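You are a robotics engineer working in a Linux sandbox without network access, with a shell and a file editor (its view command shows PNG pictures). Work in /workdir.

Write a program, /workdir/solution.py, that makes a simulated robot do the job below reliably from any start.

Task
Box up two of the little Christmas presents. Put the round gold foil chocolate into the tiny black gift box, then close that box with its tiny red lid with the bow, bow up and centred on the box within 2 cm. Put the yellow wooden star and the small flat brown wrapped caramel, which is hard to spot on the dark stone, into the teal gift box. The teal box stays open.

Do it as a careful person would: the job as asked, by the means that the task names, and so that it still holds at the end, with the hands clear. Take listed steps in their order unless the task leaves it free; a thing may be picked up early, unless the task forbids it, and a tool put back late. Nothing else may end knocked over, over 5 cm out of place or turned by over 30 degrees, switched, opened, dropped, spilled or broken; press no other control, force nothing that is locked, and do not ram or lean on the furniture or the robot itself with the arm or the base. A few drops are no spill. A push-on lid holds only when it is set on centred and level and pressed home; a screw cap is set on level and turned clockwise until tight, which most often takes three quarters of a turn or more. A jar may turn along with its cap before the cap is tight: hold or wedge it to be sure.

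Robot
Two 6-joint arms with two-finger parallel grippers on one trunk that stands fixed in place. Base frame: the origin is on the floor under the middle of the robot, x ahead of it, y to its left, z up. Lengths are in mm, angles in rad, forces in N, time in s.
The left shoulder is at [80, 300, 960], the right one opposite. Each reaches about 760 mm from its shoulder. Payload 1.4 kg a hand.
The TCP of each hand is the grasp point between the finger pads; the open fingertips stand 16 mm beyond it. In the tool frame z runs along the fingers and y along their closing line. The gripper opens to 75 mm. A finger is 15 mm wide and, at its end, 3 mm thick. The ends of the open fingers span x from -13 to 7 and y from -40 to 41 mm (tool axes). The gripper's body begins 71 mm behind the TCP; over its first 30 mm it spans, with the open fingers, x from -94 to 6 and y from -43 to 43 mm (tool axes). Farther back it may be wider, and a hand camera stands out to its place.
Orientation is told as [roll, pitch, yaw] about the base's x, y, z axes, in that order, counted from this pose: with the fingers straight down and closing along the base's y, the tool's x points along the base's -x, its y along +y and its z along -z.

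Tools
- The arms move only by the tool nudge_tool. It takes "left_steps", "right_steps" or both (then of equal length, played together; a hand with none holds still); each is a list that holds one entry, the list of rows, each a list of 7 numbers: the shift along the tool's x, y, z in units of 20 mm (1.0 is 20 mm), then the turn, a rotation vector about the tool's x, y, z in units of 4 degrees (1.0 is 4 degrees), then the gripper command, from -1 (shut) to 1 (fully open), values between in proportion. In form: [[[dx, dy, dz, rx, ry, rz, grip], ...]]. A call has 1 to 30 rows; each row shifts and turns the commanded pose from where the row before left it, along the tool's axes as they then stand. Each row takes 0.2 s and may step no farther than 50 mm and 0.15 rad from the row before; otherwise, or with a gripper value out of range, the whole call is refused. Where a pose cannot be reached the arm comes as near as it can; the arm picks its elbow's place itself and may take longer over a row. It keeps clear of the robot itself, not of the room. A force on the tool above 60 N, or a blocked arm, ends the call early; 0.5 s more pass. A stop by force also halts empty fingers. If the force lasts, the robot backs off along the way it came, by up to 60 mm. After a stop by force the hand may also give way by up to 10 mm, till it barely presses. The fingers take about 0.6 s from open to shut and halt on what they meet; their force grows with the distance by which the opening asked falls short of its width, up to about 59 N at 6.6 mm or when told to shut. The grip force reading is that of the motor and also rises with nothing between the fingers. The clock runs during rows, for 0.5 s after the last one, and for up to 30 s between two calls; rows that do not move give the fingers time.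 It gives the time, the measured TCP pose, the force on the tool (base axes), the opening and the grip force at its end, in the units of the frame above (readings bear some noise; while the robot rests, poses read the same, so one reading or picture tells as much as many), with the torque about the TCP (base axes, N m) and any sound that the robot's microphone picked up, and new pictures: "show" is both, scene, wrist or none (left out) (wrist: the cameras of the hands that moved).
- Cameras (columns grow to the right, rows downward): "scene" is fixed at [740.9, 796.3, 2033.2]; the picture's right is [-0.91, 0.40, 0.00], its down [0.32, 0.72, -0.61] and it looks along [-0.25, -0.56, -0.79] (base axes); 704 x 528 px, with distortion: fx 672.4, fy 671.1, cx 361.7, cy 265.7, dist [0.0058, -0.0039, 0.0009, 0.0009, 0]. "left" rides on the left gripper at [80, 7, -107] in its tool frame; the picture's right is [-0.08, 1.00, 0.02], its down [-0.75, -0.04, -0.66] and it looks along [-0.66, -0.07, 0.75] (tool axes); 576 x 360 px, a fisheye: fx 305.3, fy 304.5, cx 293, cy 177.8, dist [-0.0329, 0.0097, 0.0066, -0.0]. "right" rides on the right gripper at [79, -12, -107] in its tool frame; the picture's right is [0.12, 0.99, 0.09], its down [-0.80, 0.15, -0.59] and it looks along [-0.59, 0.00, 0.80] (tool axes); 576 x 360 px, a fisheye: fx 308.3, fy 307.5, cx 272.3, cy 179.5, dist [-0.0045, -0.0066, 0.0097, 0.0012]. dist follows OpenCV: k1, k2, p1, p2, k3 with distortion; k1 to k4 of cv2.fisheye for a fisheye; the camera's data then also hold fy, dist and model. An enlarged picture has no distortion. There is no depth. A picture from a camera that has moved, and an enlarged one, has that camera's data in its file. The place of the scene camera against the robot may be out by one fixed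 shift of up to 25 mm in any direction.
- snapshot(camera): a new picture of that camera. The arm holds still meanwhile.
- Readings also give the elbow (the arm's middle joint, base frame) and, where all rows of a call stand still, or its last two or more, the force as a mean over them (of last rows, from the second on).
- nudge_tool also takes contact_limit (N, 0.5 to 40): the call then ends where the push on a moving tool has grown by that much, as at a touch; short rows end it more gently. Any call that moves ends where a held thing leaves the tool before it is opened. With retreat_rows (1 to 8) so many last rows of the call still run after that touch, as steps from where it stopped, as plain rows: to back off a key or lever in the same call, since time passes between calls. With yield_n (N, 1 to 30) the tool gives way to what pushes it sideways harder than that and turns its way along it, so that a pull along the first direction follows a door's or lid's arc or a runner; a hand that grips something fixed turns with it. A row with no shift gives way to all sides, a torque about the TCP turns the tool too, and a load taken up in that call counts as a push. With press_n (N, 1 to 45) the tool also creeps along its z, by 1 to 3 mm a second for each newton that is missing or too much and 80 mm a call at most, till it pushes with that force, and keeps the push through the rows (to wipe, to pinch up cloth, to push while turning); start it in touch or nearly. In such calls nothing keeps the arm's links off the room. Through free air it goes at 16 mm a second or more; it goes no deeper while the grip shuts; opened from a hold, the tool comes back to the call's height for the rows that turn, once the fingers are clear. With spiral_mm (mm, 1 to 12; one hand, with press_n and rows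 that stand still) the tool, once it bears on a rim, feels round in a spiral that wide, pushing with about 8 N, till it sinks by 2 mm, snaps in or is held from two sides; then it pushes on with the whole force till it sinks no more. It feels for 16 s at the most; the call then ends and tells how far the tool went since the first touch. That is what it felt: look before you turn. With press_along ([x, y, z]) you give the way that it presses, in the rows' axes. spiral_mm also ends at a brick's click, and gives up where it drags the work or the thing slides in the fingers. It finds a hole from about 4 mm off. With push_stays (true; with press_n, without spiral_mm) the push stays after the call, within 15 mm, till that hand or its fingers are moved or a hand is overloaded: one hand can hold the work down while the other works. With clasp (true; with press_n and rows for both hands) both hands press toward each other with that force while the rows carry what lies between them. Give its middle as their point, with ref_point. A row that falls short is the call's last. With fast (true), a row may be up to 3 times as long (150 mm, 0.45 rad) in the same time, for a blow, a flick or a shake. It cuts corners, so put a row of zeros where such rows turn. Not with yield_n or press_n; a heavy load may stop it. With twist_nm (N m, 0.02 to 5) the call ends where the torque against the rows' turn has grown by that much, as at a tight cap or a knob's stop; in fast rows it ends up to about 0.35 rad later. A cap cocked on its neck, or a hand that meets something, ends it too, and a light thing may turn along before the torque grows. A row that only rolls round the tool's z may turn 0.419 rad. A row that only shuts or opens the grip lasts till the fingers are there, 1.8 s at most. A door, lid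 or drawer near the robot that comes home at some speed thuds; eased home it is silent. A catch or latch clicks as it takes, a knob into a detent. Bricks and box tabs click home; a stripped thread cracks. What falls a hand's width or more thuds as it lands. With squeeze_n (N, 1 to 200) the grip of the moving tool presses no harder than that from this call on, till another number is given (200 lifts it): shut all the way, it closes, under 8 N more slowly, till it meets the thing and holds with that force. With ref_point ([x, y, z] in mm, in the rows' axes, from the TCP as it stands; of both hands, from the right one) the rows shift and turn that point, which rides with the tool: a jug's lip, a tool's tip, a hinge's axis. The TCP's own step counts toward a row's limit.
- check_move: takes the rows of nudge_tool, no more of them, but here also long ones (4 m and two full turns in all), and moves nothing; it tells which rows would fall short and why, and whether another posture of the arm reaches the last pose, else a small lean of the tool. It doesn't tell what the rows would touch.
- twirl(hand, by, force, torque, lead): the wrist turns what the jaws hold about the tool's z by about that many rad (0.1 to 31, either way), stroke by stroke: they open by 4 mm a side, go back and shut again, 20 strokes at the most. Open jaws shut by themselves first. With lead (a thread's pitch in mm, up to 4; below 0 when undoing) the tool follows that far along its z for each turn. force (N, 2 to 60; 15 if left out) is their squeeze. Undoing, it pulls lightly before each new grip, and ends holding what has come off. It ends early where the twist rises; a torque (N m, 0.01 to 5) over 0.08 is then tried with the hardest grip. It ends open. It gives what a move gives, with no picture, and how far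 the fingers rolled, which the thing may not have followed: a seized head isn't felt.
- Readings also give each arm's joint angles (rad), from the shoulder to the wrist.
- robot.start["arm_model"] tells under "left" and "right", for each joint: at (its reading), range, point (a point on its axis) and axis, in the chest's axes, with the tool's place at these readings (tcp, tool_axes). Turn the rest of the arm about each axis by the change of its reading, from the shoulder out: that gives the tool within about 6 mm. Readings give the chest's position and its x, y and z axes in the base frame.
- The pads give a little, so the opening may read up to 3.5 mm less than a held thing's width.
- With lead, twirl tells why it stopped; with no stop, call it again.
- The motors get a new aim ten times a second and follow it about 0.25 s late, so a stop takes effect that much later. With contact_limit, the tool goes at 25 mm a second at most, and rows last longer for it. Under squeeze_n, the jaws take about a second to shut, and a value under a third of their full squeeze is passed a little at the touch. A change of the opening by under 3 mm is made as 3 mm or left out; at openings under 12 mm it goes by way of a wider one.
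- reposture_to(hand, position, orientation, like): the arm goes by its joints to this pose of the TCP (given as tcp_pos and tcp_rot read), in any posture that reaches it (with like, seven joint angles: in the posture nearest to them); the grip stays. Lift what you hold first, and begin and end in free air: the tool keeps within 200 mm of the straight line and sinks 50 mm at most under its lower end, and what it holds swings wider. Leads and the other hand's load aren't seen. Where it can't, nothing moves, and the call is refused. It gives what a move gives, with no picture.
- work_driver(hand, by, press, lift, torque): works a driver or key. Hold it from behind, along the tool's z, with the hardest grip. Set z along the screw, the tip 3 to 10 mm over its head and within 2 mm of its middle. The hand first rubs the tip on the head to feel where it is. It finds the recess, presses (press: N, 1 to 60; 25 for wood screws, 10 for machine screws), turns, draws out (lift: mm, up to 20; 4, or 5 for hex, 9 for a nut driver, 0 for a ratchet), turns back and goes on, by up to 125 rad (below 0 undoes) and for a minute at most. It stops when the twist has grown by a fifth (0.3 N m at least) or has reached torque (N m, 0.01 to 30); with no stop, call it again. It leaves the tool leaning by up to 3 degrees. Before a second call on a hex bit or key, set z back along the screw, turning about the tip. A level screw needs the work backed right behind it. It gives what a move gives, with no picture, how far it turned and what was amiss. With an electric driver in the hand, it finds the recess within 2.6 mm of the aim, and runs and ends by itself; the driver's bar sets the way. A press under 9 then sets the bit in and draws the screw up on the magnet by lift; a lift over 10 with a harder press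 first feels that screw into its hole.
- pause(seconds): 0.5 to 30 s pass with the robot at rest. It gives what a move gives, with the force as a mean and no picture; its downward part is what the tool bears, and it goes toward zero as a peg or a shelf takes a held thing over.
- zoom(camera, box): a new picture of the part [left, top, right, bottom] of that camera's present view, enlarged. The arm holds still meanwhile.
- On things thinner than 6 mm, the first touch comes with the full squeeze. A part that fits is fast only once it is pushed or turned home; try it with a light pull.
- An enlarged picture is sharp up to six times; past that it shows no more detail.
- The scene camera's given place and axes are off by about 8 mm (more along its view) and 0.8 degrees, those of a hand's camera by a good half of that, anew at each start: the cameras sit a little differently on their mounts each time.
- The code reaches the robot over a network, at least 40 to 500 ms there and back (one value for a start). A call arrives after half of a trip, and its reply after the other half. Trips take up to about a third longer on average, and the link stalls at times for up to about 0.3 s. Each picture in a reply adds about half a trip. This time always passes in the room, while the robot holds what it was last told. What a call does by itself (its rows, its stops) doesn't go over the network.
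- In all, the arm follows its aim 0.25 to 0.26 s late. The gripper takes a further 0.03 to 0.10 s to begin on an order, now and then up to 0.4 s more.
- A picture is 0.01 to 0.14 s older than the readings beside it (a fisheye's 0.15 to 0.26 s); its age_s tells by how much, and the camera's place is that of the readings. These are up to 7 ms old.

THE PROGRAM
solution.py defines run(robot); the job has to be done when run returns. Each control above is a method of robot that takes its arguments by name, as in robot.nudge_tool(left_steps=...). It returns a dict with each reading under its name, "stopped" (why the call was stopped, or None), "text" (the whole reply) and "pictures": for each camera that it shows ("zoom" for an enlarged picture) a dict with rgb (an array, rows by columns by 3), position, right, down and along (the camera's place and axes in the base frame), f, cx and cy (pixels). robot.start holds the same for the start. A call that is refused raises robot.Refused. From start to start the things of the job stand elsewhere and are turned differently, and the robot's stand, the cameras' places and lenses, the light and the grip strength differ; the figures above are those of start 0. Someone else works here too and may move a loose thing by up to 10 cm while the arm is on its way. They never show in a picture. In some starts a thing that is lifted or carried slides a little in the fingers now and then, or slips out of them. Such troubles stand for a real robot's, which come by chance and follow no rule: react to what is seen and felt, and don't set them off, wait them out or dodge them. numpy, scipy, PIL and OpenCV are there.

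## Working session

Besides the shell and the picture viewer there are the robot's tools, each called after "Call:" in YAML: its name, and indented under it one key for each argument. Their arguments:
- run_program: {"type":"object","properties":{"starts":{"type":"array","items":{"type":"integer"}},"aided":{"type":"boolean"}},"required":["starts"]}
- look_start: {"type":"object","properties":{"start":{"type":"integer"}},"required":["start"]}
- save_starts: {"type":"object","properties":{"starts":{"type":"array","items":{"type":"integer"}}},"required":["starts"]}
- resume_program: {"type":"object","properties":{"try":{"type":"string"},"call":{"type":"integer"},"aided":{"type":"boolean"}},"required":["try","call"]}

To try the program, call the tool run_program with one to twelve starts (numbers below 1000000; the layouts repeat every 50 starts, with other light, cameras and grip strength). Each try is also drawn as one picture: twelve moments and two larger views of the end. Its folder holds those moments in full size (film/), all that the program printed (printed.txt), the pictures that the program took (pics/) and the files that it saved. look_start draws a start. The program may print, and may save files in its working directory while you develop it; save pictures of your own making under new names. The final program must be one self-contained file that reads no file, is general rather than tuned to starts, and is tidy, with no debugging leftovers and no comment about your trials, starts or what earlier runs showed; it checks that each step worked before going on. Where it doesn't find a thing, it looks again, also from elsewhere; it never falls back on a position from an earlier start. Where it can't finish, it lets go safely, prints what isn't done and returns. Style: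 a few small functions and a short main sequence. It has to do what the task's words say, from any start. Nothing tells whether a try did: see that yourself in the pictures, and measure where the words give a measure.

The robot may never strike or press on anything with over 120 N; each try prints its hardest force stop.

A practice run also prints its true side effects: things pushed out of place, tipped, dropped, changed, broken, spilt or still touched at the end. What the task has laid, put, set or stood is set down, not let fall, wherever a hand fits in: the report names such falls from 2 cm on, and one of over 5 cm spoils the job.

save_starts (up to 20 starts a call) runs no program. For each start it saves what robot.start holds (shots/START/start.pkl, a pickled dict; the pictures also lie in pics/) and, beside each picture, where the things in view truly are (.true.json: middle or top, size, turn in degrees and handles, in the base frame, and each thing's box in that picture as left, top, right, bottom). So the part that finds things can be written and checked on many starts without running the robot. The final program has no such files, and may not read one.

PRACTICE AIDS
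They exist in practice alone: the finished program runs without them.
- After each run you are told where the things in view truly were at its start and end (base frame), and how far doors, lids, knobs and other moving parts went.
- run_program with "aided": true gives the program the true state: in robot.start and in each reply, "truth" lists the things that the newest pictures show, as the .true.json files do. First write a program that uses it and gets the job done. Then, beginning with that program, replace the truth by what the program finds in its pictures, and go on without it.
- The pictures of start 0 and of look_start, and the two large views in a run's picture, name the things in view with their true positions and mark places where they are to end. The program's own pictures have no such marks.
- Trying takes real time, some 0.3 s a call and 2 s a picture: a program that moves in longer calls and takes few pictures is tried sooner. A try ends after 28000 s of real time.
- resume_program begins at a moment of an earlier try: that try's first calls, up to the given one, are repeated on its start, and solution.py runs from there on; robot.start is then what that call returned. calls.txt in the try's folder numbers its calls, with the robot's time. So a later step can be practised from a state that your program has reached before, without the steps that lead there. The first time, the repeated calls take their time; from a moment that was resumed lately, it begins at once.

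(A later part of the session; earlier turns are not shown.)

```bash
cd /workdir; cat dev/parts/p4* dev/parts/p5* dev/parts/p6*
```

```text
# ---------------------------------------------------------------- the counter

def grain(view, corner, size):
    """The stone's fine speckle seen from above, at even strength; 0 where unseen."""
    plan = view.from_above(corner, size, GRAIN_CELL)
    grey = np.log(plan.mean(2, dtype=np.float32) + 6)
    speckle = cv2.GaussianBlur(grey, (0, 0), 1.0) - cv2.GaussianBlur(grey, (0, 0), 3.5)
    speckle /= np.sqrt(cv2.GaussianBlur(speckle**2, (0, 0), 5)) + 0.004
    return speckle * cv2.erode(plan.all(2).astype(np.uint8), np.ones((13, 13)))


def match_grain(view, stone, leeway, patch=48, span=432):
    """Rows of x, y where the view puts a patch of stone and x, y where the map has it."""
    start = ((view.place[:2, 3] + 130 * view.place[:2, 2] - MAP_CORNER) / GRAIN_CELL).astype(int) - span // 2
    seen = grain(view, MAP_CORNER + start * GRAIN_CELL, [span * GRAIN_CELL] * 2)
    known = cv2.warpAffine(stone, np.c_[np.eye(2), leeway - start], (span + 2 * leeway,) * 2)
    pairs = []
    for i, j in grid(*[np.arange(0, span - patch + 1, patch // 2)] * 2):
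        piece, wide = seen[j:j + patch, i:i + patch], patch + 2 * leeway
        if np.mean(piece != 0) < 0.75:
            continue
        likeness = cv2.matchTemplate(known[j:j + wide, i:i + wide], piece, cv2.TM_CCORR) / patch**2
        _, peak, _, (x, y) = cv2.minMaxLoc(likeness)
        if peak > 0.12 and 0 < min(x, y) and max(x, y) < 2 * leeway:
            before, after = likeness[[y, y - 1], [x - 1, x]], likeness[[y, y + 1], [x + 1, x]]
            shift = np.array([x, y]) - leeway + (before - after) / (2 * (before + after) - 4 * peak)
            middle = MAP_CORNER + (start + (i, j) + (patch - 1) / 2) * GRAIN_CELL
            pairs.append([*middle, *(middle + shift * GRAIN_CELL)])
    return np.reshape(pairs, (-1, 4))


def register(view, stone, leeways, doubt):
    """Find a hand camera's place from the grain. Returns the view, points and their pixels, or None."""
    guess, spread = view, doubt / MM_PER_STEP
    for leeway in leeways:
        pairs = match_grain(view, stone, leeway)
        if len(pairs) >= 8:
            model = cv2.estimateAffine2D if leeway > 20 else cv2.findHomography
            _, agree = model(pairs[:, :2].copy(), pairs[:, 2:].copy(), method=cv2.RANSAC,
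                             ransacReprojThreshold=0.7 + leeway / 30, maxIters=20000)
            pairs = pairs[agree.ravel() > 0]
        if len(pairs) < 8:
            return None
        pixels, points = view.project(np.insert(pairs[:, :2], 2, 0, 1)), np.insert(pairs[:, 2:], 2, 0, 1)

        def misfit(step):
            return np.r_[(guess.moved(step).project(points) - pixels).ravel(), step / spread]
        view = guess.moved(least_squares(misfit, np.zeros(6), loss="soft_l1", x_scale=spread).x)
    return (view, points, pixels) if len(points) >= 14 else None


def disc(radius):
    return cv2.getStructuringElement(cv2.MORPH_ELLIPSE, (2 * int(radius) + 1,) * 2)


def on_map(layer, points):
    """The values of a map, one cell to the millimetre, under some points."""
    cells = np.clip(points[..., :2] - MAP_CORNER + 0.5, 0, MAP_SIZE - 1).astype(np.int32)
    return layer[cells[..., 1], cells[..., 0]]


def bare_stone(view):
    """A map of the empty counter: the largest area that no clear edge crosses."""
    plan = replace(view, rgb=cv2.blur(view.rgb, (3, 3))).from_above(MAP_CORNER, MAP_SIZE, 1)
    tone = cv2.GaussianBlur(np.log(cv2.medianBlur(plan, 7) + np.float32(20)), (0, 0), 1)
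    slope = cv2.morphologyEx(3 * tone - 2 * tone.mean(2, keepdims=True), cv2.MORPH_GRADIENT, disc(2)).max(2)
    count, edges, stats, _ = cv2.connectedComponentsWithStats(np.uint8(slope > 0.14))
    clear = (ndimage.maximum(slope, edges, range(count)) > 0.28) & (stats[:, cv2.CC_STAT_AREA] > 120)
    count, areas = cv2.connectedComponents(cv2.erode(np.uint8(~clear[edges] & plan.all(2)), disc(5)))
    shares = np.bincount(on_map(areas, grid(range(520, 720, 4), range(-200, 200, 4))), minlength=count + 1)
    return cv2.dilate(np.uint8(areas == 1 + shares[1:].argmax()), disc(5))


class Counter:
    """The scene camera's picture of the counter. Its top is the plane z = 0 of all places."""

    def __init__(self, robot):
        self.robot = robot
        camera = View.of(robot.start["pictures"]["scene"])
        self.view = View(camera.rgb.repeat(4, 0).repeat(4, 1), np.diag([4, 4, 1]) @ camera.lens,
                         raised(camera.place, -COUNTER_HEIGHT))
        self.photograph()

    def photograph(self):
        """Piece a sharp picture of the working area together from enlarged tiles."""
        rgb = np.zeros_like(self.view.rgb)
        tile = np.array(rgb.shape[1::-1]) // 16
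        area = self.view.project(grid(np.arange(330, 830, 10), np.arange(-560, 541, 10), [0]))
        for corner in grid(range(4), range(4)):
            if np.all(area // (4 * tile) == corner, 1).sum() > 15:
                box = np.r_[corner * tile, (corner + 1) * tile].tolist()
                part = View.of(self.robot.zoom(camera="scene", box=box)["pictures"]["zoom"])
                to_whole = self.view.lens @ inv(part.lens) @ [[1, 0, -2], [0, 1, -2], [0, 0, 1]]
                cv2.warpAffine(cv2.copyMakeBorder(part.rgb, 2, 2, 2, 2, cv2.BORDER_REPLICATE), to_whole[:2],
                               rgb.shape[1::-1], rgb, cv2.INTER_LINEAR, cv2.BORDER_TRANSPARENT)
        self.adopt(replace(self.view, rgb=rgb))

    def close_up(self, points):
        """A new enlarged view of the surroundings of some points."""
        half = np.array([88, 66])
        middle = np.clip(self.view.project(points).mean(0) // 4, half, np.array(self.view.rgb.shape[1::-1]) // 4 - half)
        picture = self.robot.zoom(camera="scene", box=np.r_[middle - half, middle + half].astype(int).tolist())
        return replace(View.of(picture["pictures"]["zoom"]), place=self.view.place)

    def adopt(self, view):
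        self.view, self.stone, self.bare = view, grain(view, MAP_CORNER, MAP_SIZE), bare_stone(view)

    def front(self):
        """How far ahead the counter begins."""
        return MAP_CORNER[0] + np.median(self.bare[460:860].argmax(1))

    def extend(self, view):
        """Add the grain that a hand's camera sees nearby and the scene camera does not."""
        below = np.int32((view.place[:2, 3] - MAP_CORNER) / GRAIN_CELL)
        near = cv2.circle(np.zeros_like(self.stone), below, 420, 1, -1)
        self.stone = np.where(self.stone == 0, near * grain(view, MAP_CORNER, MAP_SIZE), self.stone)

    def track(self, view):
        """Register a hand's camera whose place is roughly known."""
        return register(view, self.stone, (16, 5), 2) or register(view, self.stone, (50, 14, 5), 3)

    def recognise(self, view):
        """Register a hand's camera that may be far off, by trying many tilts of it."""
        best, most = None, 28
        for tilt in sorted(grid([0, 1, -1, 2, -2], [0, 1, -1], [0, 1.5, -1.5]), key=norm):
            fix = register(view.moved(np.r_[0, 0, 0, 0.07 * view.place[:3, :3] @ tilt]), self.stone, (80, 14, 5), 25)
            if fix and len(fix[1]) > most:
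                best, most = fix, len(fix[1])
            if most > 60:
                break
        return best

    def level(self, fixes):
        """Correct the scene camera's tilt, so that it lays the grain out as the hands' registered views do."""
        middle = pose((550, 0, 0))

        def tilted(angles):
            return self.view.seen_from(middle @ turn("x", angles[0]) @ turn("y", angles[1]) @ inv(middle))

        def misfit(x):
            gaps = [view.moved(step).ground(pixels) - tilted(x).ground(self.view.project(points))
                    for (view, points, pixels), step in zip(fixes, x[2:].reshape(-1, 6))]
            return np.r_[np.vstack(gaps).ravel(), 5 * x[:2]]
        best = least_squares(misfit, np.zeros(2 + 6 * len(fixes)), loss="soft_l1", f_scale=0.15, x_scale="jac")
        self.adopt(tilted(best.x))

    def islands(self, shape):
        """The spots where something of about this shape's size stands, with bare stone around it."""
        rim = disc(shape.radius + 22) - np.pad(disc(shape.radius + 14), 8)
        around = cv2.filter2D(np.float32(self.bare), -1, rim / rim.sum(), borderType=cv2.BORDER_CONSTANT)
        spots = grid(range(340, 830, 3), range(-560, 560, 3), [shape.size[2] / 2])
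        top = cv2.fillConvexPoly(0 * self.bare, cv2.convexHull(cv2.findNonZero(self.bare)), 1)
        spots = spots[on_map(top, spots) > 0]
        seen = self.view.ground(self.view.project(spots))
        return spots[(on_map(cv2.dilate(self.bare, disc(5)), seen) == 0) & (on_map(around, seen) > 0.35), :2]

    def standing_alone(self, shape, place):
        """What share of a thing's outline borders on bare stone."""
        judge = Contrast(self.view, shape, place, 10, 3.0)
        points, inward = judge.outline(place, 60)
        outside, inside = (on_map(self.bare, judge.view.ground(points + way * inward)) for way in (-7, 2))
        return np.mean(outside > inside)

    def find(self, shape, others, last=None, earlier=None, misses=()):
        """The likeliest place of a thing on the counter, away from the others, or None.

        Out of sight, it stays at its last place. What an earlier view already shows elsewhere is another thing,
        and each miss, where the fingers felt nothing, counts against a place.
        """
        view, spots = self.view.without(placed(others), margin=3), self.islands(shape)

        def merit(found):
            place, score = found
            return (score + 0.4 * self.standing_alone(shape, place) + 0.15 * shape.glossy * crinkles(view, shape, place)
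                    - 0.1 * sum(apart(place, miss) < 25 for miss in misses))
        if last is not None and view.sees(carry(last, shape.skin)).mean() < 0.8:
            place, score = fit([view], shape, view.at_height(last, 0), SLIDE[:2], leash=20)
            return place if score > shape.sure + 0.15 else view.at_height(last, 0)
        spots = spots[view.sees(np.insert(spots, 2, shape.size[2] / 2, 1))]
        seen = [(place, score) for place, score in search(view, shape, spots, 20 if shape.glossy else 7)
                if score > shape.sure and (earlier and unchanged(earlier, view, shape, place) or 0) < 0.55]
        if last is not None:
            again = fit([view], shape, view.at_height(last, 0))
            seen += [again] if again[1] > 0.7 * shape.sure else []
        if seen and shape.glossy:    # a glint can hide one of its ends
            best = max(seen, key=merit)[0]
            slid = [fit([view], shape, best @ pose((along, 0, 0)), leash=30) for along in (-20, 20)]
            seen += [(place, score - 0.06) for place, score in slid]
        return max(seen, key=merit)[0] if seen else None

    def clutter(self, places):
        """A map of how high the things that are no part of the job can be, judged by their outlines."""
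        view = self.view.without([carry(place, shape.corners) for shape, place in places.items()], margin=45)
        front = ndimage.minimum_filter1d(np.where(self.bare.any(1), self.bare.argmax(1), MAP_SIZE[0]), 121)
        covered = np.uint8((self.bare == 0) & (np.arange(MAP_SIZE[0]) > front[:, None] + 15))
        unknown = covered * view.from_above(MAP_CORNER, MAP_SIZE, 1).all(2)
        heights = np.float32(18) * cv2.morphologyEx(unknown, cv2.MORPH_OPEN, disc(6))
        column = cv2.morphologyEx(unknown, cv2.MORPH_OPEN, disc(25))
        for height in range(10, 190, 10):
            spread = view.place[2, 3] / (view.place[2, 3] - height)
            shadow = np.c_[spread * np.eye(2), (1 - spread) * (view.place[:2, 3] - MAP_CORNER)]
            column &= cv2.warpAffine(covered, shadow, covered.shape[::-1], flags=cv2.WARP_INVERSE_MAP, borderValue=1)
            heights[column > 0] = height + 10
        return heights


# ---------------------------------------------------------------- the hands

class Hand:
    """One arm. It learns from its camera where its fingers truly are."""

    def __init__(self, robot, name):
        self.robot, self.name, self.side = robot, name, 1 if name == "left" else -1
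        self.base = pose((60, 300 * self.side, 960 - COUNTER_HEIGHT))
        self.errors, self.fixes, self.mount = np.zeros(9), [], pose()
        self.opening, self.load, self.hold = FULL_GAP, None, pose()
        self.read(robot.start)
        self.aim = self.joints

    def read(self, reply):
        axes = Rotation.from_euler("xyz", reply[self.name + "_tcp_rot"]).as_matrix() @ FINGERS_DOWN
        self.reading = pose(reply[self.name + "_tcp_pos"], axes)
        self.joints = joint_angles(inv(self.base) @ raised(self.reading, -COUNTER_HEIGHT))
        self.gap, self.motors = reply[self.name + "_finger_gap"], reply[self.name + "_joint angles"]

    def place_at(self, joints, errors=None):
        errors = self.errors if errors is None else errors
        return pose(errors[6:]) @ self.base @ tool_pose(joints + errors[:6])

    def joints_for(self, place):
        tool = inv(pose(self.errors[6:]) @ self.base) @ place
        return joint_angles(tool, JOINT_RANGE[0, 2] + self.errors[2]) - self.errors[:6]

    @property
    def place(self):
        return self.place_at(self.joints)

    def bearing(self, point):
        return np.arctan2(point[1] - self.base[1, 3], point[0] - self.base[0, 3])

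    def posture(self, x, outward, z, lean=0.0, roll=0.0):
        """Joint angles for a place on this arm's side, with the fingers leaning away from the arm."""
        y = outward * self.side
        place = upright(x, y, self.bearing((x, y)), z)
        return self.joints_for(place @ turn("y", np.pi - lean) @ turn("z", roll * self.side))

    def lifted(self, joints, height):
        """The same posture, swung up about the shoulder until the fingers are that much higher."""
        reach = norm(tool_pose(joints)[..., :2, 3], axis=-1) - SHOULDER_OUT
        return joints - np.multiply.outer(height / reach, np.eye(6)[1])

    def above(self, place, height):
        joints = self.joints_for(place)
        return self.place_at(self.lifted(joints, height)) @ inv(self.place_at(joints)) @ place

    def strain(self, places):
        """A cost for nearing the joints' limits at some places; infinite beyond them."""
        joints = self.joints_for(places)
        room = np.minimum(joints - JOINT_RANGE[0], JOINT_RANGE[1] - joints) - JOINT_SPARE
        return np.where(room.min(-1) > 0, np.maximum(1 - room / 0.3, 0)**2 @ (3, 3, 6, 3, 3, 3), np.inf)

    def send(self, aims, **options):
        """Move the aim through joint angles, one row for each."""
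        while len(aims):
            batch = aims[:30]
            tools = tool_pose(np.vstack([self.aim, batch]))
            rows = [[*step[:3] / 20, *np.degrees(step[3:]) / 4, 2 * self.opening / FULL_GAP - 1]
                    for step in step_between(pose(), inv(tools[:-1]) @ tools[1:])]
            reply = self.robot.nudge_tool(**{self.name + "_steps": [np.array(rows).tolist()]}, **options)
            self.read(reply)
            behind = norm((tool_pose(batch[-1]) - tool_pose(self.joints))[:3, 3])
            stop = reply["stopped"] or ("it falls short" if behind > 60 else None)
            done = 1 + norm(batch - self.joints, axis=1).argmin() if stop else len(batch)
            self.aim, aims = self.joints if stop else batch[-1], aims[done:]
            if stop and "left the tool" not in stop:    # also told when a thing only settles, so the camera decides
                raise Setback(f"the {self.name} arm stopped: {stop}")

    def follow(self, path, stride=30):
        """Go through a list of joint angles, by about `stride` mm a row at most."""
        aims = [self.aim]
        for joints in np.clip(path, *JOINT_RANGE):
            course = tool_pose(np.linspace(aims[-1], joints, 11))
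            steps = step_between(course[:-1], course[1:]) * np.repeat([1, 290], 3)
            length = 10 * norm(steps.reshape(-1, 3), axis=1).max()
            aims += list(np.linspace(aims[-1], joints, 2 + int(length / stride))[1:])
        self.send(np.array(aims[1:] + aims[-1:]))

    def steer(self, goal):
        """Move the aim by as much as the fingers are off a place nearby."""
        swung = self.above(self.place, goal[2, 3] - self.place[2, 3])
        if norm(step_between(swung, goal)[3:]) < 0.02:
            goal = pose(goal[:3, 3], swung[:3, :3])
        self.follow([self.joints_for(shifted(self.place_at(self.aim), step_between(self.place, goal)))], stride=7)

    def renew_aim(self):
        """Tell the arm its aim outright, since a stop or a row that fell short leaves it with another one."""
        reading = raised(self.base @ tool_pose(self.aim), COUNTER_HEIGHT)
        angles = Rotation.from_matrix(reading[:3, :3] @ FINGERS_DOWN).as_euler("xyz")
        self.read(self.robot.reposture_to(hand=self.name, position=reading[:3, 3].tolist(), orientation=angles.tolist(),
                                          like=list(self.motors)))

    def grip(self, opening, **options):
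        self.opening = min(opening, FULL_GAP)
        self.send(np.tile(self.aim, (3, 1)), **options)

    def glance(self):
        """The hand camera's view, placed in the tool frame."""
        view = View.of(self.robot.zoom(camera=self.name, box=WRIST_BOX)["pictures"]["zoom"])
        return view.seen_from(self.mount @ inv(self.reading))

    def find_fingers(self):
        """Correct the camera's place on its bracket by where it sees the open fingers against several backgrounds."""
        shifts = np.zeros((5, 3))
        for shift, roll in zip(shifts, np.linspace(-0.7, 0, 5)):
            self.follow([self.posture(*PARKED, roll=roll)])
            glance = self.glance()
            for _ in range(3):
                shift += mount_error(glance.seen_from(pose(shift)), self.gap)
        likely = shifts[norm(shifts, axis=1) < 22]
        self.mount = pose(np.median(likely, 0)) if len(likely) else pose()

    def learn(self, joints, place):
        """Refit the arm's errors to the places found so far, trusting the newest most."""
        self.fixes = [fix for fix in self.fixes if norm(fix[0] - joints) > 0.12] + [(joints, place)]
        angles, places = map(np.array, zip(*self.fixes))
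        doubt = np.r_[2 + norm(angles[:-1] - joints, axis=1), 0.15]

        def misfit(errors):
            steps = step_between(self.place_at(angles, errors), places)
            return np.r_[(steps * MM_PER_STEP / doubt[:, None]).ravel(), errors / ARM_ERRORS]
        self.errors = least_squares(misfit, self.errors, x_scale=ARM_ERRORS).x


def mount_error(view, gap):
    """The shift of a hand's camera that puts its lines of sight through both dark fingertips."""
    rows, offsets = [], []
    for tip in grid([-3], [-gap / 2 - 1, gap / 2 + 1], [16]):
        wide, narrow = view.around(tip, 24, 0.125), view.around(tip, 9, 0.125)
        drawn = cv2.GaussianBlur(np.float32(narrow.silhouette(finger_parts(gap), pose())), (0, 0), 3)
        likeness = cv2.matchTemplate(np.nan_to_num(wide.rgb.sum(2)), drawn, cv2.TM_CCOEFF_NORMED)
        ray = wide.place[:3, :3] @ inv(wide.lens) @ np.r_[cv2.minMaxLoc(likeness)[2] + narrow.lens[:2, 2], 1]
        rows.append(np.cross(np.eye(3), ray))
        offsets.append(rows[-1] @ (tip - view.place[:3, 3]))
    return np.linalg.lstsq(np.vstack(rows), np.concatenate(offsets), rcond=None)[0]


def oversize(fixes):
    """By what factor the places found for the hands are too far apart for the arms' joint angles."""
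    spread = np.r_[0.03, 0.02, ARM_ERRORS[:6], ARM_ERRORS]

    def misfit(x):
        errors = {"left": np.r_[x[2:8], x[14:]], "right": x[8:]}
        steps = [step_between(turn("z", x[1]) @ hand.place_at(joints, errors[hand.name]), shrunk(place, 1 + x[0]))
                 for hand, joints, place in fixes]
        return np.r_[np.ravel(steps * MM_PER_STEP), x / spread]
    return 1 + least_squares(misfit, np.zeros(len(spread)), x_scale=spread).x[0]


# ---------------------------------------------------------------- planning

class Terrain:
    """Maps of the heights on the counter, widened by safety margins."""

    def __init__(self, clutter, places, box=None):
        layers = {shape: self.draw(shape, place, clutter.shape) for shape, place in places.items()}
        self.tight = cv2.dilate(np.max([0 * clutter, *layers.values()], 0), disc(2))
        self.loose = cv2.dilate(self.tight, disc(4))
        around = np.max([clutter, *(layers[shape] for shape in layers if shape is not box)], 0)
        self.near, self.wide = cv2.dilate(around, disc(5)), cv2.dilate(around, disc(12))
        self.travel = cv2.dilate(np.maximum(self.tight, clutter), disc(22))

    @staticmethod
    def draw(shape, place, size):
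        layer = np.zeros(size, np.float32)
        for part in shape.walls or shape.parts:
            corners = carry(place, part)
            outline = cv2.convexHull(np.int32(16 * (corners[:, :2] - MAP_CORNER)))
            cv2.fillConvexPoly(layer, outline, corners[:, 2].max(), shift=4)
        return layer

    def crowding(self, tools, gaps):
        """A cost for how close a hand comes to things it has no business with."""
        near, wide = (np.sqrt(np.maximum(hand_depth(layer, tools, gaps), 0)) for layer in (self.near, self.wide))
        return near + 0.3 * wide


def depth(layer, places, points):
    """How far points that ride on each of the places reach below a map of heights."""
    points = carry(places, points)
    return np.max(on_map(layer, points) - points[..., 2], -1)


def hand_depth(layer, tools, gaps):
    batches = np.array_split(np.arange(len(tools)), 1 + len(tools) // 300)
    return np.concatenate([depth(layer, tools[batch], hand_points(gaps[batch])) for batch in batches])


def grasps_of(thing):
    """Tool poses in a thing's frame with the fingertips just off the counter, their widths and their costs."""
    choice = grid(range(len(thing.grips)), LEANS, range(-3, 4))
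    (x, y, yaw, widths), lean, slant = np.array(thing.grips)[choice[:, 0].astype(int)].T, choice[:, 1], choice[:, 2]
    tools = upright(x, y, yaw) @ turn("x", slant * thing.slant) @ turn("y", np.pi - lean) @ pose(-PAD)
    tools[:, 2, 3] += TIP_HEIGHT / (1 + abs(slant)) - carry(tools, hand_points(widths))[..., 2].min(1)
    fine = carry(tools, FINGER * (1, 0, 1))[..., 2].min(1) < thing.waist
    return tools[fine], widths[fine], (((lean - 0.3) / 0.5)**2 + slant**2)[fine]


def reach_costs(hand, terrain, places, grasps, widths):
    """For each place (rows) and grasp, the cost of taking a thing up or setting it down there."""
    tools = places[:, None] @ grasps
    costs = hand.strain(tools)
    able = np.isfinite(costs)
    gaps = np.broadcast_to(widths + GRASP_ROOM, able.shape)[able]
    blocked = hand_depth(terrain.tight, tools[able], gaps) > 4
    costs[able] += np.where(blocked, np.inf, terrain.crowding(tools[able], gaps))
    return costs


def seats_for(hand, terrain, thing, box, box_place):
    """Poses in which a thing touches down in or on a box, how far it then settles, and their costs."""
    def tilted(x, y, z, yaw, tilt):
        outward = hand.bearing(box_place[:3, 3]) - heading(box_place)
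        return box_place @ turn("z", outward) @ upright(x, y, 0, z) @ turn("y", -tilt) @ turn("z", yaw - outward)
    if thing is LID:
        yaw, tilt = grid([0, np.pi], [0, 0.1, 0.2, 0.3]).T
        return tilted(0, 0, box.size[2] + 18 * tilt, yaw, tilt), 0 * tilt, 25 * tilt
    shifts = ([0, 7, -7, -13, -19], [0, -7, 7]) if box is TEAL_BOX else ([0], [0])
    x, y, yaw, tilt = grid(*shifts, np.arange(24) * np.pi / 12, [0, -0.25, 0.25, 0.5, 0.63, 0.75, 0.85, 0.95]).T
    seats = tilted(x, y, 0, yaw, tilt) @ pose((0, 0, -thing.size[2] / 2))
    heights = depth(terrain.tight, seats, thing.skin)
    seats[:, 2, 3] += heights
    fits = heights < box.size[2] - 8
    costs = (tilt / 0.3)**2 + np.hypot(x, y) / 20 + 2 * (depth(terrain.loose, seats, thing.skin) > 20)
    return seats[fits], (heights - heights.min())[fits], costs[fits]


def seat_costs(hand, terrain, thing, seating, grasps, widths):
    """For each seat (rows) and grasp, its cost and the tool's pose at which the fingers let go."""
    seats, settles, awkward = seating
    tools = seats[:, None] @ grasps
    able = np.isfinite(hand.strain(tools))
    rows, columns = np.nonzero(able)
    gaps = widths[columns] + thing.slack
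    lifts = np.maximum(hand_depth(terrain.tight, tools[able], gaps), 0) * (thing is not LID)
    tools[rows, columns, 2, 3] += lifts
    falls, costs = lifts + settles[rows], np.full(able.shape, np.inf)
    costs[able] = np.interp(falls, *FALL_COSTS, right=np.inf) + awkward[rows] + hand.strain(tools[able])
    costs[costs > costs.min(0, initial=np.inf) + 3] = np.inf
    rows, columns = np.nonzero(np.isfinite(costs))
    costs[rows, columns] += terrain.crowding(tools[rows, columns], widths[columns] + thing.slack)
    return costs, tools


def staging_places(hand, counter, terrain, thing, origin):
    """Free places, well in from the edge, where a hand can leave a thing for the other or grasp it anew."""
    free = cv2.morphologyEx(counter.bare, cv2.MORPH_CLOSE, disc(6)) & (terrain.near == 0)
    spots = grid(range(380, 720, 5), range(-300, 301, 5))
    room = on_map(cv2.distanceTransform(free, cv2.DIST_L2, 5), spots) - thing.radius
    costs, chosen = np.where(room > 5, 3 * np.maximum(40 - room, 0), np.inf), []
    own, other = (norm(spots - hand.base[:2, 3] * (1, side), axis=1) for side in (1, -1))
    for reach in 3 * [np.maximum(own, other)] + [own]:
        if np.isfinite(costs.min()):
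            chosen.append(spots[np.argmin(reach + costs)])
            costs[norm(spots - chosen[-1], axis=1) <= 35] = np.inf
    yaws = heading(origin) - hand.bearing(origin[:3, 3]) + np.arange(-thing.period / 2, thing.period / 2, 0.2)
    return np.reshape([upright(*spot, hand.bearing(spot) + yaw) for spot in chosen for yaw in yaws], (-1, 4, 4))


def plan_drag(hands, counter, terrain, thing, place):
    """For a thing too far off to grasp well: a hand, and the poses between which one fingertip draws it nearer."""
    grasps, _, awkward = grasps_of(thing)
    hand = min(hands, key=lambda hand: apart(hand.base, place))
    outward = upright(*place[:2, 3], hand.bearing(place[:3, 3]))
    inward = pose(-DRAG_LENGTH * outward[:3, 0])
    far = apart(hand.base, place) > 560 and all(np.min(one.strain(place @ grasps) + awkward) > 9 for one in hands)
    room = on_map(counter.bare, carry(outward, grid(-thing.radius - DRAG_LENGTH - np.arange(20), [0], [0]))).any()
    if not (far and room) or depth(terrain.tight, inward @ place, thing.skin) > 1:
        return None
    beyond, lean, side = grid([5, 0, -thing.radius / 3], np.radians([55, 60, 65]), [-1, 1]).T
    tools = (outward @ upright(beyond, 0, 0, thing.size[2] - 4) @ turn("y", np.pi - lean) @ turn("z", -side * np.pi / 2)
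             @ upright(0, -side * (DRAG_GAP / 2 + 3), 0, -16))
    gaps = np.full(len(tools), DRAG_GAP)
    costs = hand.strain(tools) + terrain.crowding(tools, gaps) - beyond
    for stroke_end in (tools, inward @ tools):
        costs[hand_depth(terrain.tight, stroke_end, gaps) > 0] = np.inf
    return (hand, tools[costs.argmin()], inward @ tools[costs.argmin()]) if np.isfinite(costs.min()) else None


def plan_move(hands, counter, terrain, thing, box, places):
    """The best next move of a thing: hand, grasp, width, and a staging place unless it goes straight to the box."""
    grasps, widths, awkward = grasps_of(thing)
    at_thing, at_box = terrain(thing), terrain(thing, box)
    stages = np.concatenate([staging_places(hand, counter, at_thing, thing, places[thing]) for hand in hands])
    on_counter = np.concatenate([[places[thing]], stages])
    reach = np.array([reach_costs(hand, at_thing, on_counter, grasps, widths) for hand in hands])
    seat = [seat_costs(hand, at_box, thing, seats_for(hand, at_box, thing, box, places[box]), grasps, widths)[0]
            for hand in hands]
    seat = np.array([costs.min(0, initial=np.inf) for costs in seat]) + awkward
    take, stage = reach[:, :1] + awkward, reach[:, 1:]
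    onward = np.min(stage + seat[:, None], (0, 2)) + STAGING_COST
    totals = take + np.concatenate([seat[:, None] - awkward, stage + onward[:, None]], 1)
    if not np.isfinite(totals.min()):
        raise Setback(f"no hand can bring the {thing.name} to the {box.name}")
    hand, way, grasp = np.unravel_index(totals.argmin(), totals.shape)
    return hands[hand], grasps[grasp], widths[grasp], stages[way - 1] if way else None
```

```bash
cd /workdir; cat dev/parts/p7*; cat dev/trace.py
```

```text
# ---------------------------------------------------------------- the job

class Bench:
    """The robot at its counter, with the places of the things as last seen."""

    def __init__(self, robot):
        self.robot, self.counter = robot, None
        self.hands = [Hand(robot, "left"), Hand(robot, "right")]
        self.places, self.colours = {}, {}
        self.packed, self.regripped, self.doubted, self.misses = set(), set(), [], []
        self.moves = dict.fromkeys(BOX_OF, 0)
        self.clutter = np.zeros(MAP_SIZE[::-1].astype(int), np.float32)

    def terrain(self, thing=None, box=None):
        return Terrain(self.clutter, {shape: place for shape, place in self.places.items() if shape is not thing}, box)

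    # ---- moving

    def travel(self, hand, goal):
        """Go to some joint angles low over the counter, rising over whatever is in the way."""
        heights = self.terrain(hand.load).travel
        load = [carry(hand.hold, hand.load.skin)] if hand.load else []
        points = np.vstack([hand_points(FULL_GAP), hand_points(30), *load])
        path = np.linspace(hand.joints, goal, 2 + int(norm((goal - hand.joints) * (5, 5, 4, 3, 2, 1.5)) / 0.25))
        lifts = depth(heights, hand.place_at(path), points) + (18 if hand.load else 30)
        lifts = ndimage.maximum_filter1d(np.r_[max(lifts[0], 0), lifts[1:-1], max(lifts[-1], 0)], 3)
        lifts = np.max(lifts - 20 * abs(np.subtract.outer(*[np.arange(len(path))] * 2)), 1)
        hand.follow([*hand.lifted(path, lifts), goal], stride=30 if hand.load else 40)

    def hover(self, hand, tool, height):
        self.travel(hand, hand.lifted(hand.joints_for(tool), height))

    def rise(self, hand, height, stride=8):
        hand.follow([hand.lifted(hand.aim, height)], stride)

    def park(self, hand):
        if norm(hand.joints - hand.posture(*PARKED)) > 0.2:
            self.travel(hand, hand.posture(*PARKED))
            hand.renew_aim()

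    def touch_down(self, hand, tool):
        """Ease down on a tool pose, but not far into what stops the hand before."""
        allowed = hand.place[2, 3] - tool[2, 3] + 16
        for _ in range(8):
            height = hand.place[2, 3] - tool[2, 3]
            drop = min(height, 0.5 * height + 2, allowed)
            if drop < 1:
                break
            hand.steer(hand.above(tool, height - drop))
            allowed = min(allowed - drop, hand.place[2, 3] - tool[2, 3] + 5)

    def approach(self, hand, goal, gate, tolerance, target=None):
        """Line up by camera `gate` mm over the tool pose that goal() gives, then come down on it."""
        for above in (18, 10, 6, 3, 1, 0, 0, 0):
            hand.steer(hand.above(goal(), gate + above))
            view = self.look(hand, target)
            miss = apart(hand.place, hand.above(goal(), gate + above))
            if above <= 10 and miss < tolerance:
                break
        if target:
            self.confirm(hand, view, target)
        if miss > 3 * tolerance:
            raise Setback(f"the {hand.name} hand does not line up")
        self.touch_down(hand, goal())

    # ---- looking

    def look(self, hand, target=None):
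        """Take a picture with a hand's camera. It tells the places of the hand, its load and a target."""
        glance = hand.glance().without(finger_parts(hand.gap))
        if hand.load:
            self.inspect(hand, glance)
            glance = glance.without(hand.load.parts, hand.hold, 21)
        stone = glance.seen_from(hand.place).without(placed(self.places, hand.load), margin=21)
        fix = self.counter.track(stone)
        if fix:
            hand.learn(hand.joints, fix[0].place @ inv(glance.place))
            self.counter.extend(fix[0])
        elif target is TEAL_BOX:    # it hides the stone, and serves as the landmark instead
            seen, score = fit([glance.seen_from(hand.place)], target, self.places[target], SLIDE, (3.0, 1.2), leash=20)
            if score > 0.5:
                hand.learn(hand.joints, self.places[target] @ inv(seen) @ hand.place)
        view = glance.seen_from(hand.place)
        if target and not target.glossy:
            overhead = self.counter.view.without(placed(self.places, target, *self.packed), margin=3)
            ways = SLIDE[:2] if target is CHOCOLATE else SLIDE_AND_TURN
            self.places[target] = fit([overhead, view], target, self.places[target], ways, leash=20)[0]
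        return view

    def inspect(self, hand, glance):
        """See that the load is still between the fingers, and follow it if it has slid down."""
        thing = hand.load
        shape = thing.squashed(hand.hold[1, :3], hand.gap) if thing is LID else thing
        hold, score = fit([glance], shape, hand.hold, [np.r_[hand.place[2, :3] * (1, 0, 1), 0, 0, 0]])
        if not thing.glossy and score > max(0.5, showing([glance], shape, hand.hold) + 0.2):
            hand.hold = hold
        if hand.gap < 8 or thing is LID and area_of(self.colours[LID], glance, BOW, hand.hold) < 60:
            hand.load = None
            raise Setback(f"the {thing.name} has left the fingers")

    def is_there(self, hand, view, shape):
        """Whether the hand's view, or else the scene camera, shows a thing where the last survey found it."""
        place, blocking = self.places[shape], finger_parts(hand.gap) + HOUSING
        if not shape.glossy and showing([view], shape, place) > 0.4:
            return True
        if shape.glossy and any(apart(place, doubted) < 5 for doubted in self.doubted):    # found there once more
            return True
        if hand.load:
            blocking += placed({hand.load: hand.hold})
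        now = self.counter.close_up(carry(place, shape.corners)).without(blocking, hand.place, 15)
        others = placed(self.places, shape, BOX_OF.get(shape))
        likeness = unchanged(self.counter.view.without(others, margin=3), now, shape, place)
        if likeness is None:
            return shape.glossy or search(view, shape, place[:2, 3] + grid(*[np.arange(-12, 13, 3)] * 2), 1)[0][1] > 0.3
        return likeness > 0.25

    def confirm(self, hand, view, shape):
        if not self.is_there(hand, view, shape):
            self.doubted.append(self.places[shape])
            self.lose(shape)
            raise Setback(f"the {shape.name} is not where it was")

    def lose(self, shape):
        """Forget a thing's place, and until the next survey keep clear of where it may be."""
        middle = np.int32(self.places.pop(shape)[:2, 3] - MAP_CORNER)
        nearby = cv2.circle(np.zeros_like(self.clutter), middle, int(100 + shape.radius), shape.size[2], -1)
        self.clutter = np.maximum(self.clutter, nearby)

    def outlooks(self, hand):
        """Postures from which a hand's camera sees its side of the counter."""
        farther = np.clip(self.counter.front() - 380, 0, 110)
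        return [hand.posture(x + farther, y, 115, lean + farther / 350, roll) for x, y, lean, roll in OUTLOOKS]

    def calibrate(self):
        """Bring the scene camera, the hand cameras and the arms into one frame."""
        for hand in self.hands:
            x, y, _ = hand.place[:3, 3]
            hand.follow([hand.joints_for(pose((min(x, 300), y, 100), hand.place[:3, :3]))])
            hand.find_fingers()
        self.counter, shots = Counter(self.robot), []
        for hand in self.hands:
            for outlook in self.outlooks(hand):
                hand.follow([outlook], stride=40)
                shots.append((hand, hand.joints, hand.glance().without(finger_parts(hand.gap))))
            hand.follow([hand.posture(*PARKED)], stride=40)
        for _ in range(2):
            self.counter.level([fix for _, _, _, fix in self.locate(shots)])
        located = [entry[:3] for entry in self.locate(shots)]
        factor = oversize(located)
        self.counter.adopt(replace(self.counter.view, place=shrunk(self.counter.view.place, factor)))
        for hand, joints, place in 2 * located:
            hand.learn(joints, shrunk(place, factor))

    def locate(self, shots):
        """For each of the hands' pictures that matches the grain: hand, joint angles, place and match."""
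        located = []
        for hand, joints, glance in shots:
            fix = self.counter.recognise(glance.seen_from(hand.place_at(joints)))
            if fix:
                located.append((hand, joints, fix[0].place @ inv(glance.place), fix))
                hand.learn(*located[-1][1:3])
        if not all(hand.fixes for hand in self.hands):
            raise Setback("a hand's camera does not recognise the counter")
        return located

    def take_stock(self):
        """Find every thing in a new picture of the scene camera: on the counter or in its box."""
        earlier, last, self.places = self.counter.view, self.places, {}
        self.counter.photograph()
        for shape in (TEAL_BOX, STAR, LID, BLACK_BOX, CHOCOLATE, CARAMEL):
            tracked, boxed = shape in self.colours and shape in last, shape in self.packed - {LID}
            expected = None if boxed else last.get(shape)
            place = self.counter.find(shape, self.places, expected, tracked and earlier, self.misses)
            if self.is_inside(shape, place, last.get(shape)):
                self.packed.add(shape)
                box = self.places[BOX_OF[shape]]
                near = shape in last and apart(last[shape], box) < 20
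                place = last[shape] if near else box
            else:
                self.packed.discard(shape)
            if place is not None:
                self.places[shape] = place
            if shape is BLACK_BOX:
                self.judge_lid()

    def is_inside(self, thing, place, last):
        """Whether a thing that has been handled is in its box; `place` is the best match on the counter."""
        box = BOX_OF.get(thing)
        if thing is LID or thing not in self.colours or box not in self.places:
            return False
        covered = box is BLACK_BOX and LID in self.places and self.places[LID][2, 3] > 10
        if thing in self.packed and (place is None or covered):
            return True
        stayed = thing not in self.packed and place is not None and last is not None and apart(place, last) < 20
        mouth = block(*box.size[:2] - 5, box.size[2], box.size[2])
        shown = area_of(self.colours[thing], self.counter.view, mouth, self.places[box])
        return not stayed and shown > 0.05 * np.prod(thing.size[:2])

    def judge_lid(self):
        """Note whether the lid lies on the black box, and whether it is centred on it."""
        if LID in self.places and BLACK_BOX in self.places:
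            lid, box = self.counter.view.at_height(self.places[LID], BLACK_BOX.size[2]), self.places[BLACK_BOX]
            if apart(lid, box) < 2 * LID_OFF:
                self.places[LID] = lid
            if apart(lid, box) < LID_OFF:
                self.packed.add(LID)

    def survey(self):
        for hand in self.hands:
            self.park(hand)
        self.take_stock()
        self.clutter = self.counter.clutter(self.places)

    def look_around(self, shape):
        """Seek a thing with the hands' cameras, wherever the scene camera does not see bare stone."""
        spots = grid(range(340, 830, 3), range(-640, 640, 3), [0])
        spots = spots[(on_map(self.counter.bare, spots) == 0) & (on_map(self.terrain().tight, spots) == 0)]
        for hand in self.hands:
            for outlook in self.outlooks(hand):
                self.travel(hand, outlook)
                view = self.look(hand).without(placed(self.places))
                for place, score in search(view, shape, spots[view.sees(spots), :2], 3):
                    if score > shape.sure + 0.1:
                        self.places[shape] = place
                        return self.park(hand)
            self.park(hand)
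        raise Setback(f"the {shape.name} is nowhere to be seen")

    # ---- handling

    def pick(self, hand, thing, grasp, width):
        hand.opening = min(width + GRASP_ROOM, FULL_GAP)
        self.hover(hand, self.places[thing] @ grasp, 60)
        self.confirm(hand, self.look(hand), thing)
        self.approach(hand, lambda: self.places[thing] @ grasp, thing.size[2], 2.0, thing)
        self.look(hand)
        place, hold = self.places[thing], inv(hand.place) @ self.places[thing]
        if (hand.place - place @ grasp)[2, 3] > 9:
            raise Setback(f"the fingers do not get down beside the {thing.name}")
        for step in thing.closing or [-width]:
            hand.grip(width + step, squeeze_n=thing.squeeze)
        self.rise(hand, 10, stride=1)    # frees fingertips that drag on the counter
        first_gap = hand.gap
        if abs(first_gap - width) > 9:
            self.misses.append(place)
            raise Setback(f"the fingers do not feel the {thing.name}")
        core = colours(self.counter.view, thing.corners * (0.5, 0.5, 1), place)
        self.colours.setdefault(thing, np.nanmedian(core, (0, 1)))
        hand.load, hand.hold = thing, pose((0, (inv(grasp) - hold)[1, 3], 0)) @ hold
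        self.rise(hand, 35)
        self.look(hand)
        if hand.gap < first_gap - 0.15 and thing not in self.regripped | {LID}:
            self.regripped.add(thing)
            raise Setback(f"the {thing.name} is creeping out of the fingers")

    def drag(self, thing, hand, start, end):
        hand.opening = DRAG_GAP
        self.hover(hand, start, 60)
        self.confirm(hand, self.look(hand), thing)
        self.approach(hand, lambda: start, 10, 2.0)
        hand.steer(end)
        self.rise(hand, 40)

    def release(self, hand, room, height):
        """Open the fingers, note where the load lies, and rise clear of it."""
        thing, place = hand.load, hand.place @ hand.hold
        self.places[thing], hand.load = upright(*place[:2, 3], heading(place), place[2, 3] * (thing is LID)), None
        hand.grip(hand.gap + room)
        self.rise(hand, height)

    def stage(self, hand, place):
        """Set the load down on the counter."""
        self.hover(hand, place @ inv(hand.hold), 40)
        self.look(hand)
        self.approach(hand, lambda: place @ inv(hand.hold), 5, 6.0)
        self.release(hand, max(GRASP_ROOM, hand.load.slack), 45)

    def best_seat(self, hand, box):
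        """Where to let go of the load, in the frame of its box."""
        terrain = self.terrain(hand.load, box)
        seating = seats_for(hand, terrain, hand.load, box, self.places[box])
        costs, tools = seat_costs(hand, terrain, hand.load, seating, inv(hand.hold)[None], np.array([hand.gap]))
        if not np.isfinite(costs).any():
            raise Setback(f"the {box.name} is out of reach")
        return inv(self.places[box]) @ tools[costs.argmin(), 0] @ hand.hold

    def seat(self, hand, box):
        """Set the load down in or on its box."""
        thing, seat = hand.load, self.best_seat(hand, box)

        def goal():
            return self.places[box] @ seat @ inv(hand.hold)

        def gate():
            return max(box.size[2] + 5 - carry(seat, thing.skin)[:, 2].min(), 4)
        self.hover(hand, goal(), gate() + 35)
        self.confirm(hand, self.look(hand), box)
        seat = self.best_seat(hand, box)
        self.approach(hand, goal, gate(), 1.5 if box is BLACK_BOX else 2.5, box)
        self.packed.add(thing)
        self.release(hand, thing.slack, gate() + 35)
        if thing is LID and fit([self.look(hand)], LID, self.places[LID])[1] < 0.3:
            self.lose(LID)

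    def move(self, thing):
        """Bring a thing to its box, or to a place from where a hand can take it there."""
        box = BOX_OF[thing]
        for shape in (thing, box):
            if shape not in self.places:
                self.look_around(shape)
        drag = plan_drag(self.hands, self.counter, self.terrain(thing), thing, self.places[thing])
        if drag:
            return self.drag(thing, *drag)
        hand, grasp, width, stage = plan_move(self.hands, self.counter, self.terrain, thing, box, self.places)
        self.pick(hand, thing, grasp, width)
        if stage is None:
            self.seat(hand, box)
        else:
            self.stage(hand, stage)

    def set_aside(self, hand):
        """Put the load back where it came from, or on another place that is still free."""
        thing, box, origin = hand.load, BOX_OF[hand.load], self.places[hand.load]
        self.counter.photograph()
        others = {shape: place for shape, place in self.places.items() if shape not in (thing, box)}
        box_place = self.counter.find(box, others, self.places.get(box))
        terrain = Terrain(self.clutter, others if box_place is None else {**others, box: box_place})
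        places = np.concatenate([[origin], staging_places(hand, self.counter, terrain, thing, origin)])
        costs = reach_costs(hand, terrain, places, inv(hand.hold)[None], np.array([hand.gap]))[:, 0]
        costs[0] = np.inf if depth(terrain.tight, origin, thing.skin) > 1 else -1
        self.stage(hand, places[costs.argmin()])

    def recover(self):
        """Let go safely after a setback."""
        for hand in self.hands:
            for _ in range(2):
                if hand.load:
                    self.attempt(self.set_aside, hand)
            hand.load = None
            if hand.place[2, 3] < 80:
                self.attempt(hand.grip, hand.gap + GRASP_ROOM)
                self.attempt(self.rise, hand, 50)

    def attempt(self, step, *arguments):
        """Run a step and tell whether it went through."""
        try:
            step(*arguments)
        except (Setback, self.robot.Refused, ValueError, cv2.error) as setback:
            print("Setback:", setback)
            return False
        return True

    def next_thing(self):
        """The first thing that is not where it belongs and is still worth a try. The lid waits for the chocolate."""
        waiting = set() if CHOCOLATE in self.packed else {LID}
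        to_do = (thing for thing in BOX_OF if thing not in self.packed | waiting and self.moves[thing] < MOVES)
        return next(to_do, None)

    def advance(self, thing):
        """Move a thing once, and see what has come of it."""
        self.moves[thing] += 1
        if not self.attempt(self.move, thing):
            self.recover()
        self.attempt(self.survey)


def run(robot):
    bench = Bench(robot)
    if bench.attempt(bench.calibrate) and bench.attempt(bench.survey):
        for thing in iter(bench.next_thing, None):
            bench.advance(thing)
    for thing, box in BOX_OF.items():
        if thing not in bench.packed:
            print(f"Not done: the {thing.name} is not {'on' if thing is LID else 'in'} the {box.name}.")


# ======== dev tracing
import pickle, time as _time, traceback
np.set_printoptions(suppress=True, precision=1, linewidth=170)
CLOSE = False
LOG = {'looks': [], 'scenes': []}
_state = {'tag': '', 'truth': {}, 'n': 0, 'reply': None}
def _short(a):
    if isinstance(a, (Shape, Hand)): return a.name
    if isinstance(a, np.ndarray) and a.shape == (4, 4): return '[%.1f %.1f %.1f y%.0f t%.0f]' % (*a[:3, 3], np.degrees(heading(a)), np.degrees(np.arccos(min(1, abs(a[2, 2])))))
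    if isinstance(a, (bool, np.bool_)) or a is None: return str(a)
    if isinstance(a, (float, int, np.floating)): return '%.3g' % a
    if isinstance(a, (tuple, list)): return '(' + ' '.join(_short(x) for x in a[:5]) + ')'
    return '.'
def _wrap(owner, name, before=False):
    f = getattr(owner, name, None) if owner else globals().get(name)
    if f is None: return
    def g(*a, **k):
        if before: _state['tag'] = name; print('#%d' % _state['n'], name, ' '.join(map(_short, a)))
        r = f(*a, **k)
        if not before: print('   ', name, ' '.join(map(_short, a)), '->', _short(r))
        return r
    setattr(owner, name, g) if owner else globals().update({name: g})
for _n in 'drag pick stage seat release touch_down take_stock recover look_around set_aside'.split(): _wrap(Bench, _n, True)
for _n in 'best_seat'.split(): _wrap(Bench, _n)
_wrap(None, 'plan_move')
_search = search
def search(view, shape, *a, **k):
    r = _search(view, shape, *a, **k); print('    search', shape.name, _short(r[:2])); return r
_area = area_of
def area_of(c, *a):
    r = _area(c, *a); print('      area', c, r); return r
_cf = Bench.confirm; _show = showing
_un = unchanged
def unchanged(*a):
    r = _state['shown'] = _un(*a); return r
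def _c(b, h, v, s):
    w = _show([v], s, b.places[s]); _state['shown'] = []
    try: _cf(b, h, v, s)
    finally: print('    confirm', s.name, _short(_state['shown']), 'wrist %.2f' % w)
Bench.confirm = _c
_lo = Bench.locate
def _loc(b, s):
    r = _lo(b, s); print('located', [(e[0].name[0], len(e[3][1])) for e in r]); return r
Bench.locate = _loc
_wrap(None, 'oversize')
_in = Bench.inspect
def _i(b, h, g):
    old = h.hold; _in(b, h, g)
    if h.hold is not old: print('    SLID', h.load.name, h.hold[:3, 3] - old[:3, 3])
Bench.inspect = _i
_reg = Counter.track
def _r(s, v, *a, **k):
    r = _reg(s, v, *a, **k); _state['reg'] = (len(r[1]), step_between(v.place, r[0].place)[:3]) if r else None; return r
Counter.track = _r
_glance = Hand.glance
def _g(h):
    v = _glance(h)
    LOG['looks'].append(dict(tag=_state['tag'], n=_state['n'], hand=h.name, jpg=cv2.imencode('.png', v.rgb)[1], lens=v.lens, eye=v.place, gap=h.gap, joints=h.joints, place=h.place,
                             load=h.load and h.load.name, hold=h.hold.copy(), truth=dict(_state['truth'])))
    return v
Hand.glance = _g
_look = Bench.look
def _l(b, h, *a, **k):
    v = _look(b, h, *a, **k); LOG['looks'][-1].update(place=h.place, places={s.name: p for s, p in b.places.items()})
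    if h.load and CLOSE:
        c = b.counter.close_up(h.place); LOG['looks'][-1]['close'] = dict(jpg=cv2.imencode('.png', c.rgb)[1], lens=c.lens, place=c.place)
    print('      look%d' % (len(LOG['looks']) - 1), _short(h.place), 'reg', *(_state['reg'] or ['NONE'])); return v
Bench.look = _l
_grip = Hand.grip
def _gr(h, o, **k):
    _grip(h, o, **k); print('    grip %.1f -> gap %.1f force %.1f' % (o, h.gap, _state['reply'][h.name + '_grip_force']), _short(h.place))
Hand.grip = _gr
_me = mount_error; _ms = []
def mount_error(*a): _ms.append(_me(*a)); return _ms[-1]
_ff = Hand.find_fingers
def _f(h): _ff(h); print('mount', h.name, h.mount[:3, 3], 'off', norm(np.reshape(_ms[-15:], (5, 3, 3)).sum(1) - h.mount[:3, 3], axis=1))
Hand.find_fingers = _f
_ts = Bench.take_stock
def _t(b, *a, **k):
    try: return _ts(b, *a, **k)
    finally:
        v = b.counter.view; LOG['scenes'].append(dict(jpg=cv2.imencode('.png', v.rgb)[1], lens=v.lens, place=v.place, n=_state['n'], places={s.name: p for s, p in b.places.items()}, colours={s.name: c for s, c in b.colours.items()}))
        print('  stock', *[s.name + '*' * (s in b.packed) + _short(p) for s, p in b.places.items()])
Bench.take_stock = _t
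_si = Setback.__init__
def _s(e, *a): _si(e, *a); print('SETBACK #%d' % _state['n'], *a); _state['backs'] = _state.get('backs', '') + '#%d %s; ' % (_state['n'], a[0][:60])
Setback.__init__ = _s
_at = Bench.attempt
def _a(b, step, *a):
    def f(*a):
        try: step(*a)
        except Setback: raise
        except Exception as e: traceback.print_exc(); _state['errs'] = _state.get('errs', '') + 'ERR %r; ' % str(e)[:80]; raise
    return _at(b, f, *a)
Bench.attempt = _a
_print = print
def print(*a, **k):
    if a and isinstance(a[0], str) and a[0].startswith('Not done'): _state['errs'] = _state.get('errs', '') + a[0][:24] + '; '
    _print(*a, **k)
class _Spy:
    def __init__(s, r): s._r = r
    def __getattr__(s, n):
        f = getattr(s._r, n)
        if n in ('start', 'Refused'): return f
        def g(**k):
            r = f(**k); _state['n'] += 1
            if n == 'nudge_tool': _state['reply'] = r
            _state['truth'] = {t['name']: t for t in r.get('truth', [])}
            return r
        return g
_run = run
def run(robot):
    t0 = _time.time()
    try: _run(_Spy(robot))
    except Exception: traceback.print_exc(); print('CRASH')
    pickle.dump(LOG, open('log.pkl', 'wb')); print(' ' * 2600, _state.get('errs', ''), _state.get('backs', ''), 'real %.0f s cpu %.0f' % (_time.time() - t0, _time.process_time()))
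```

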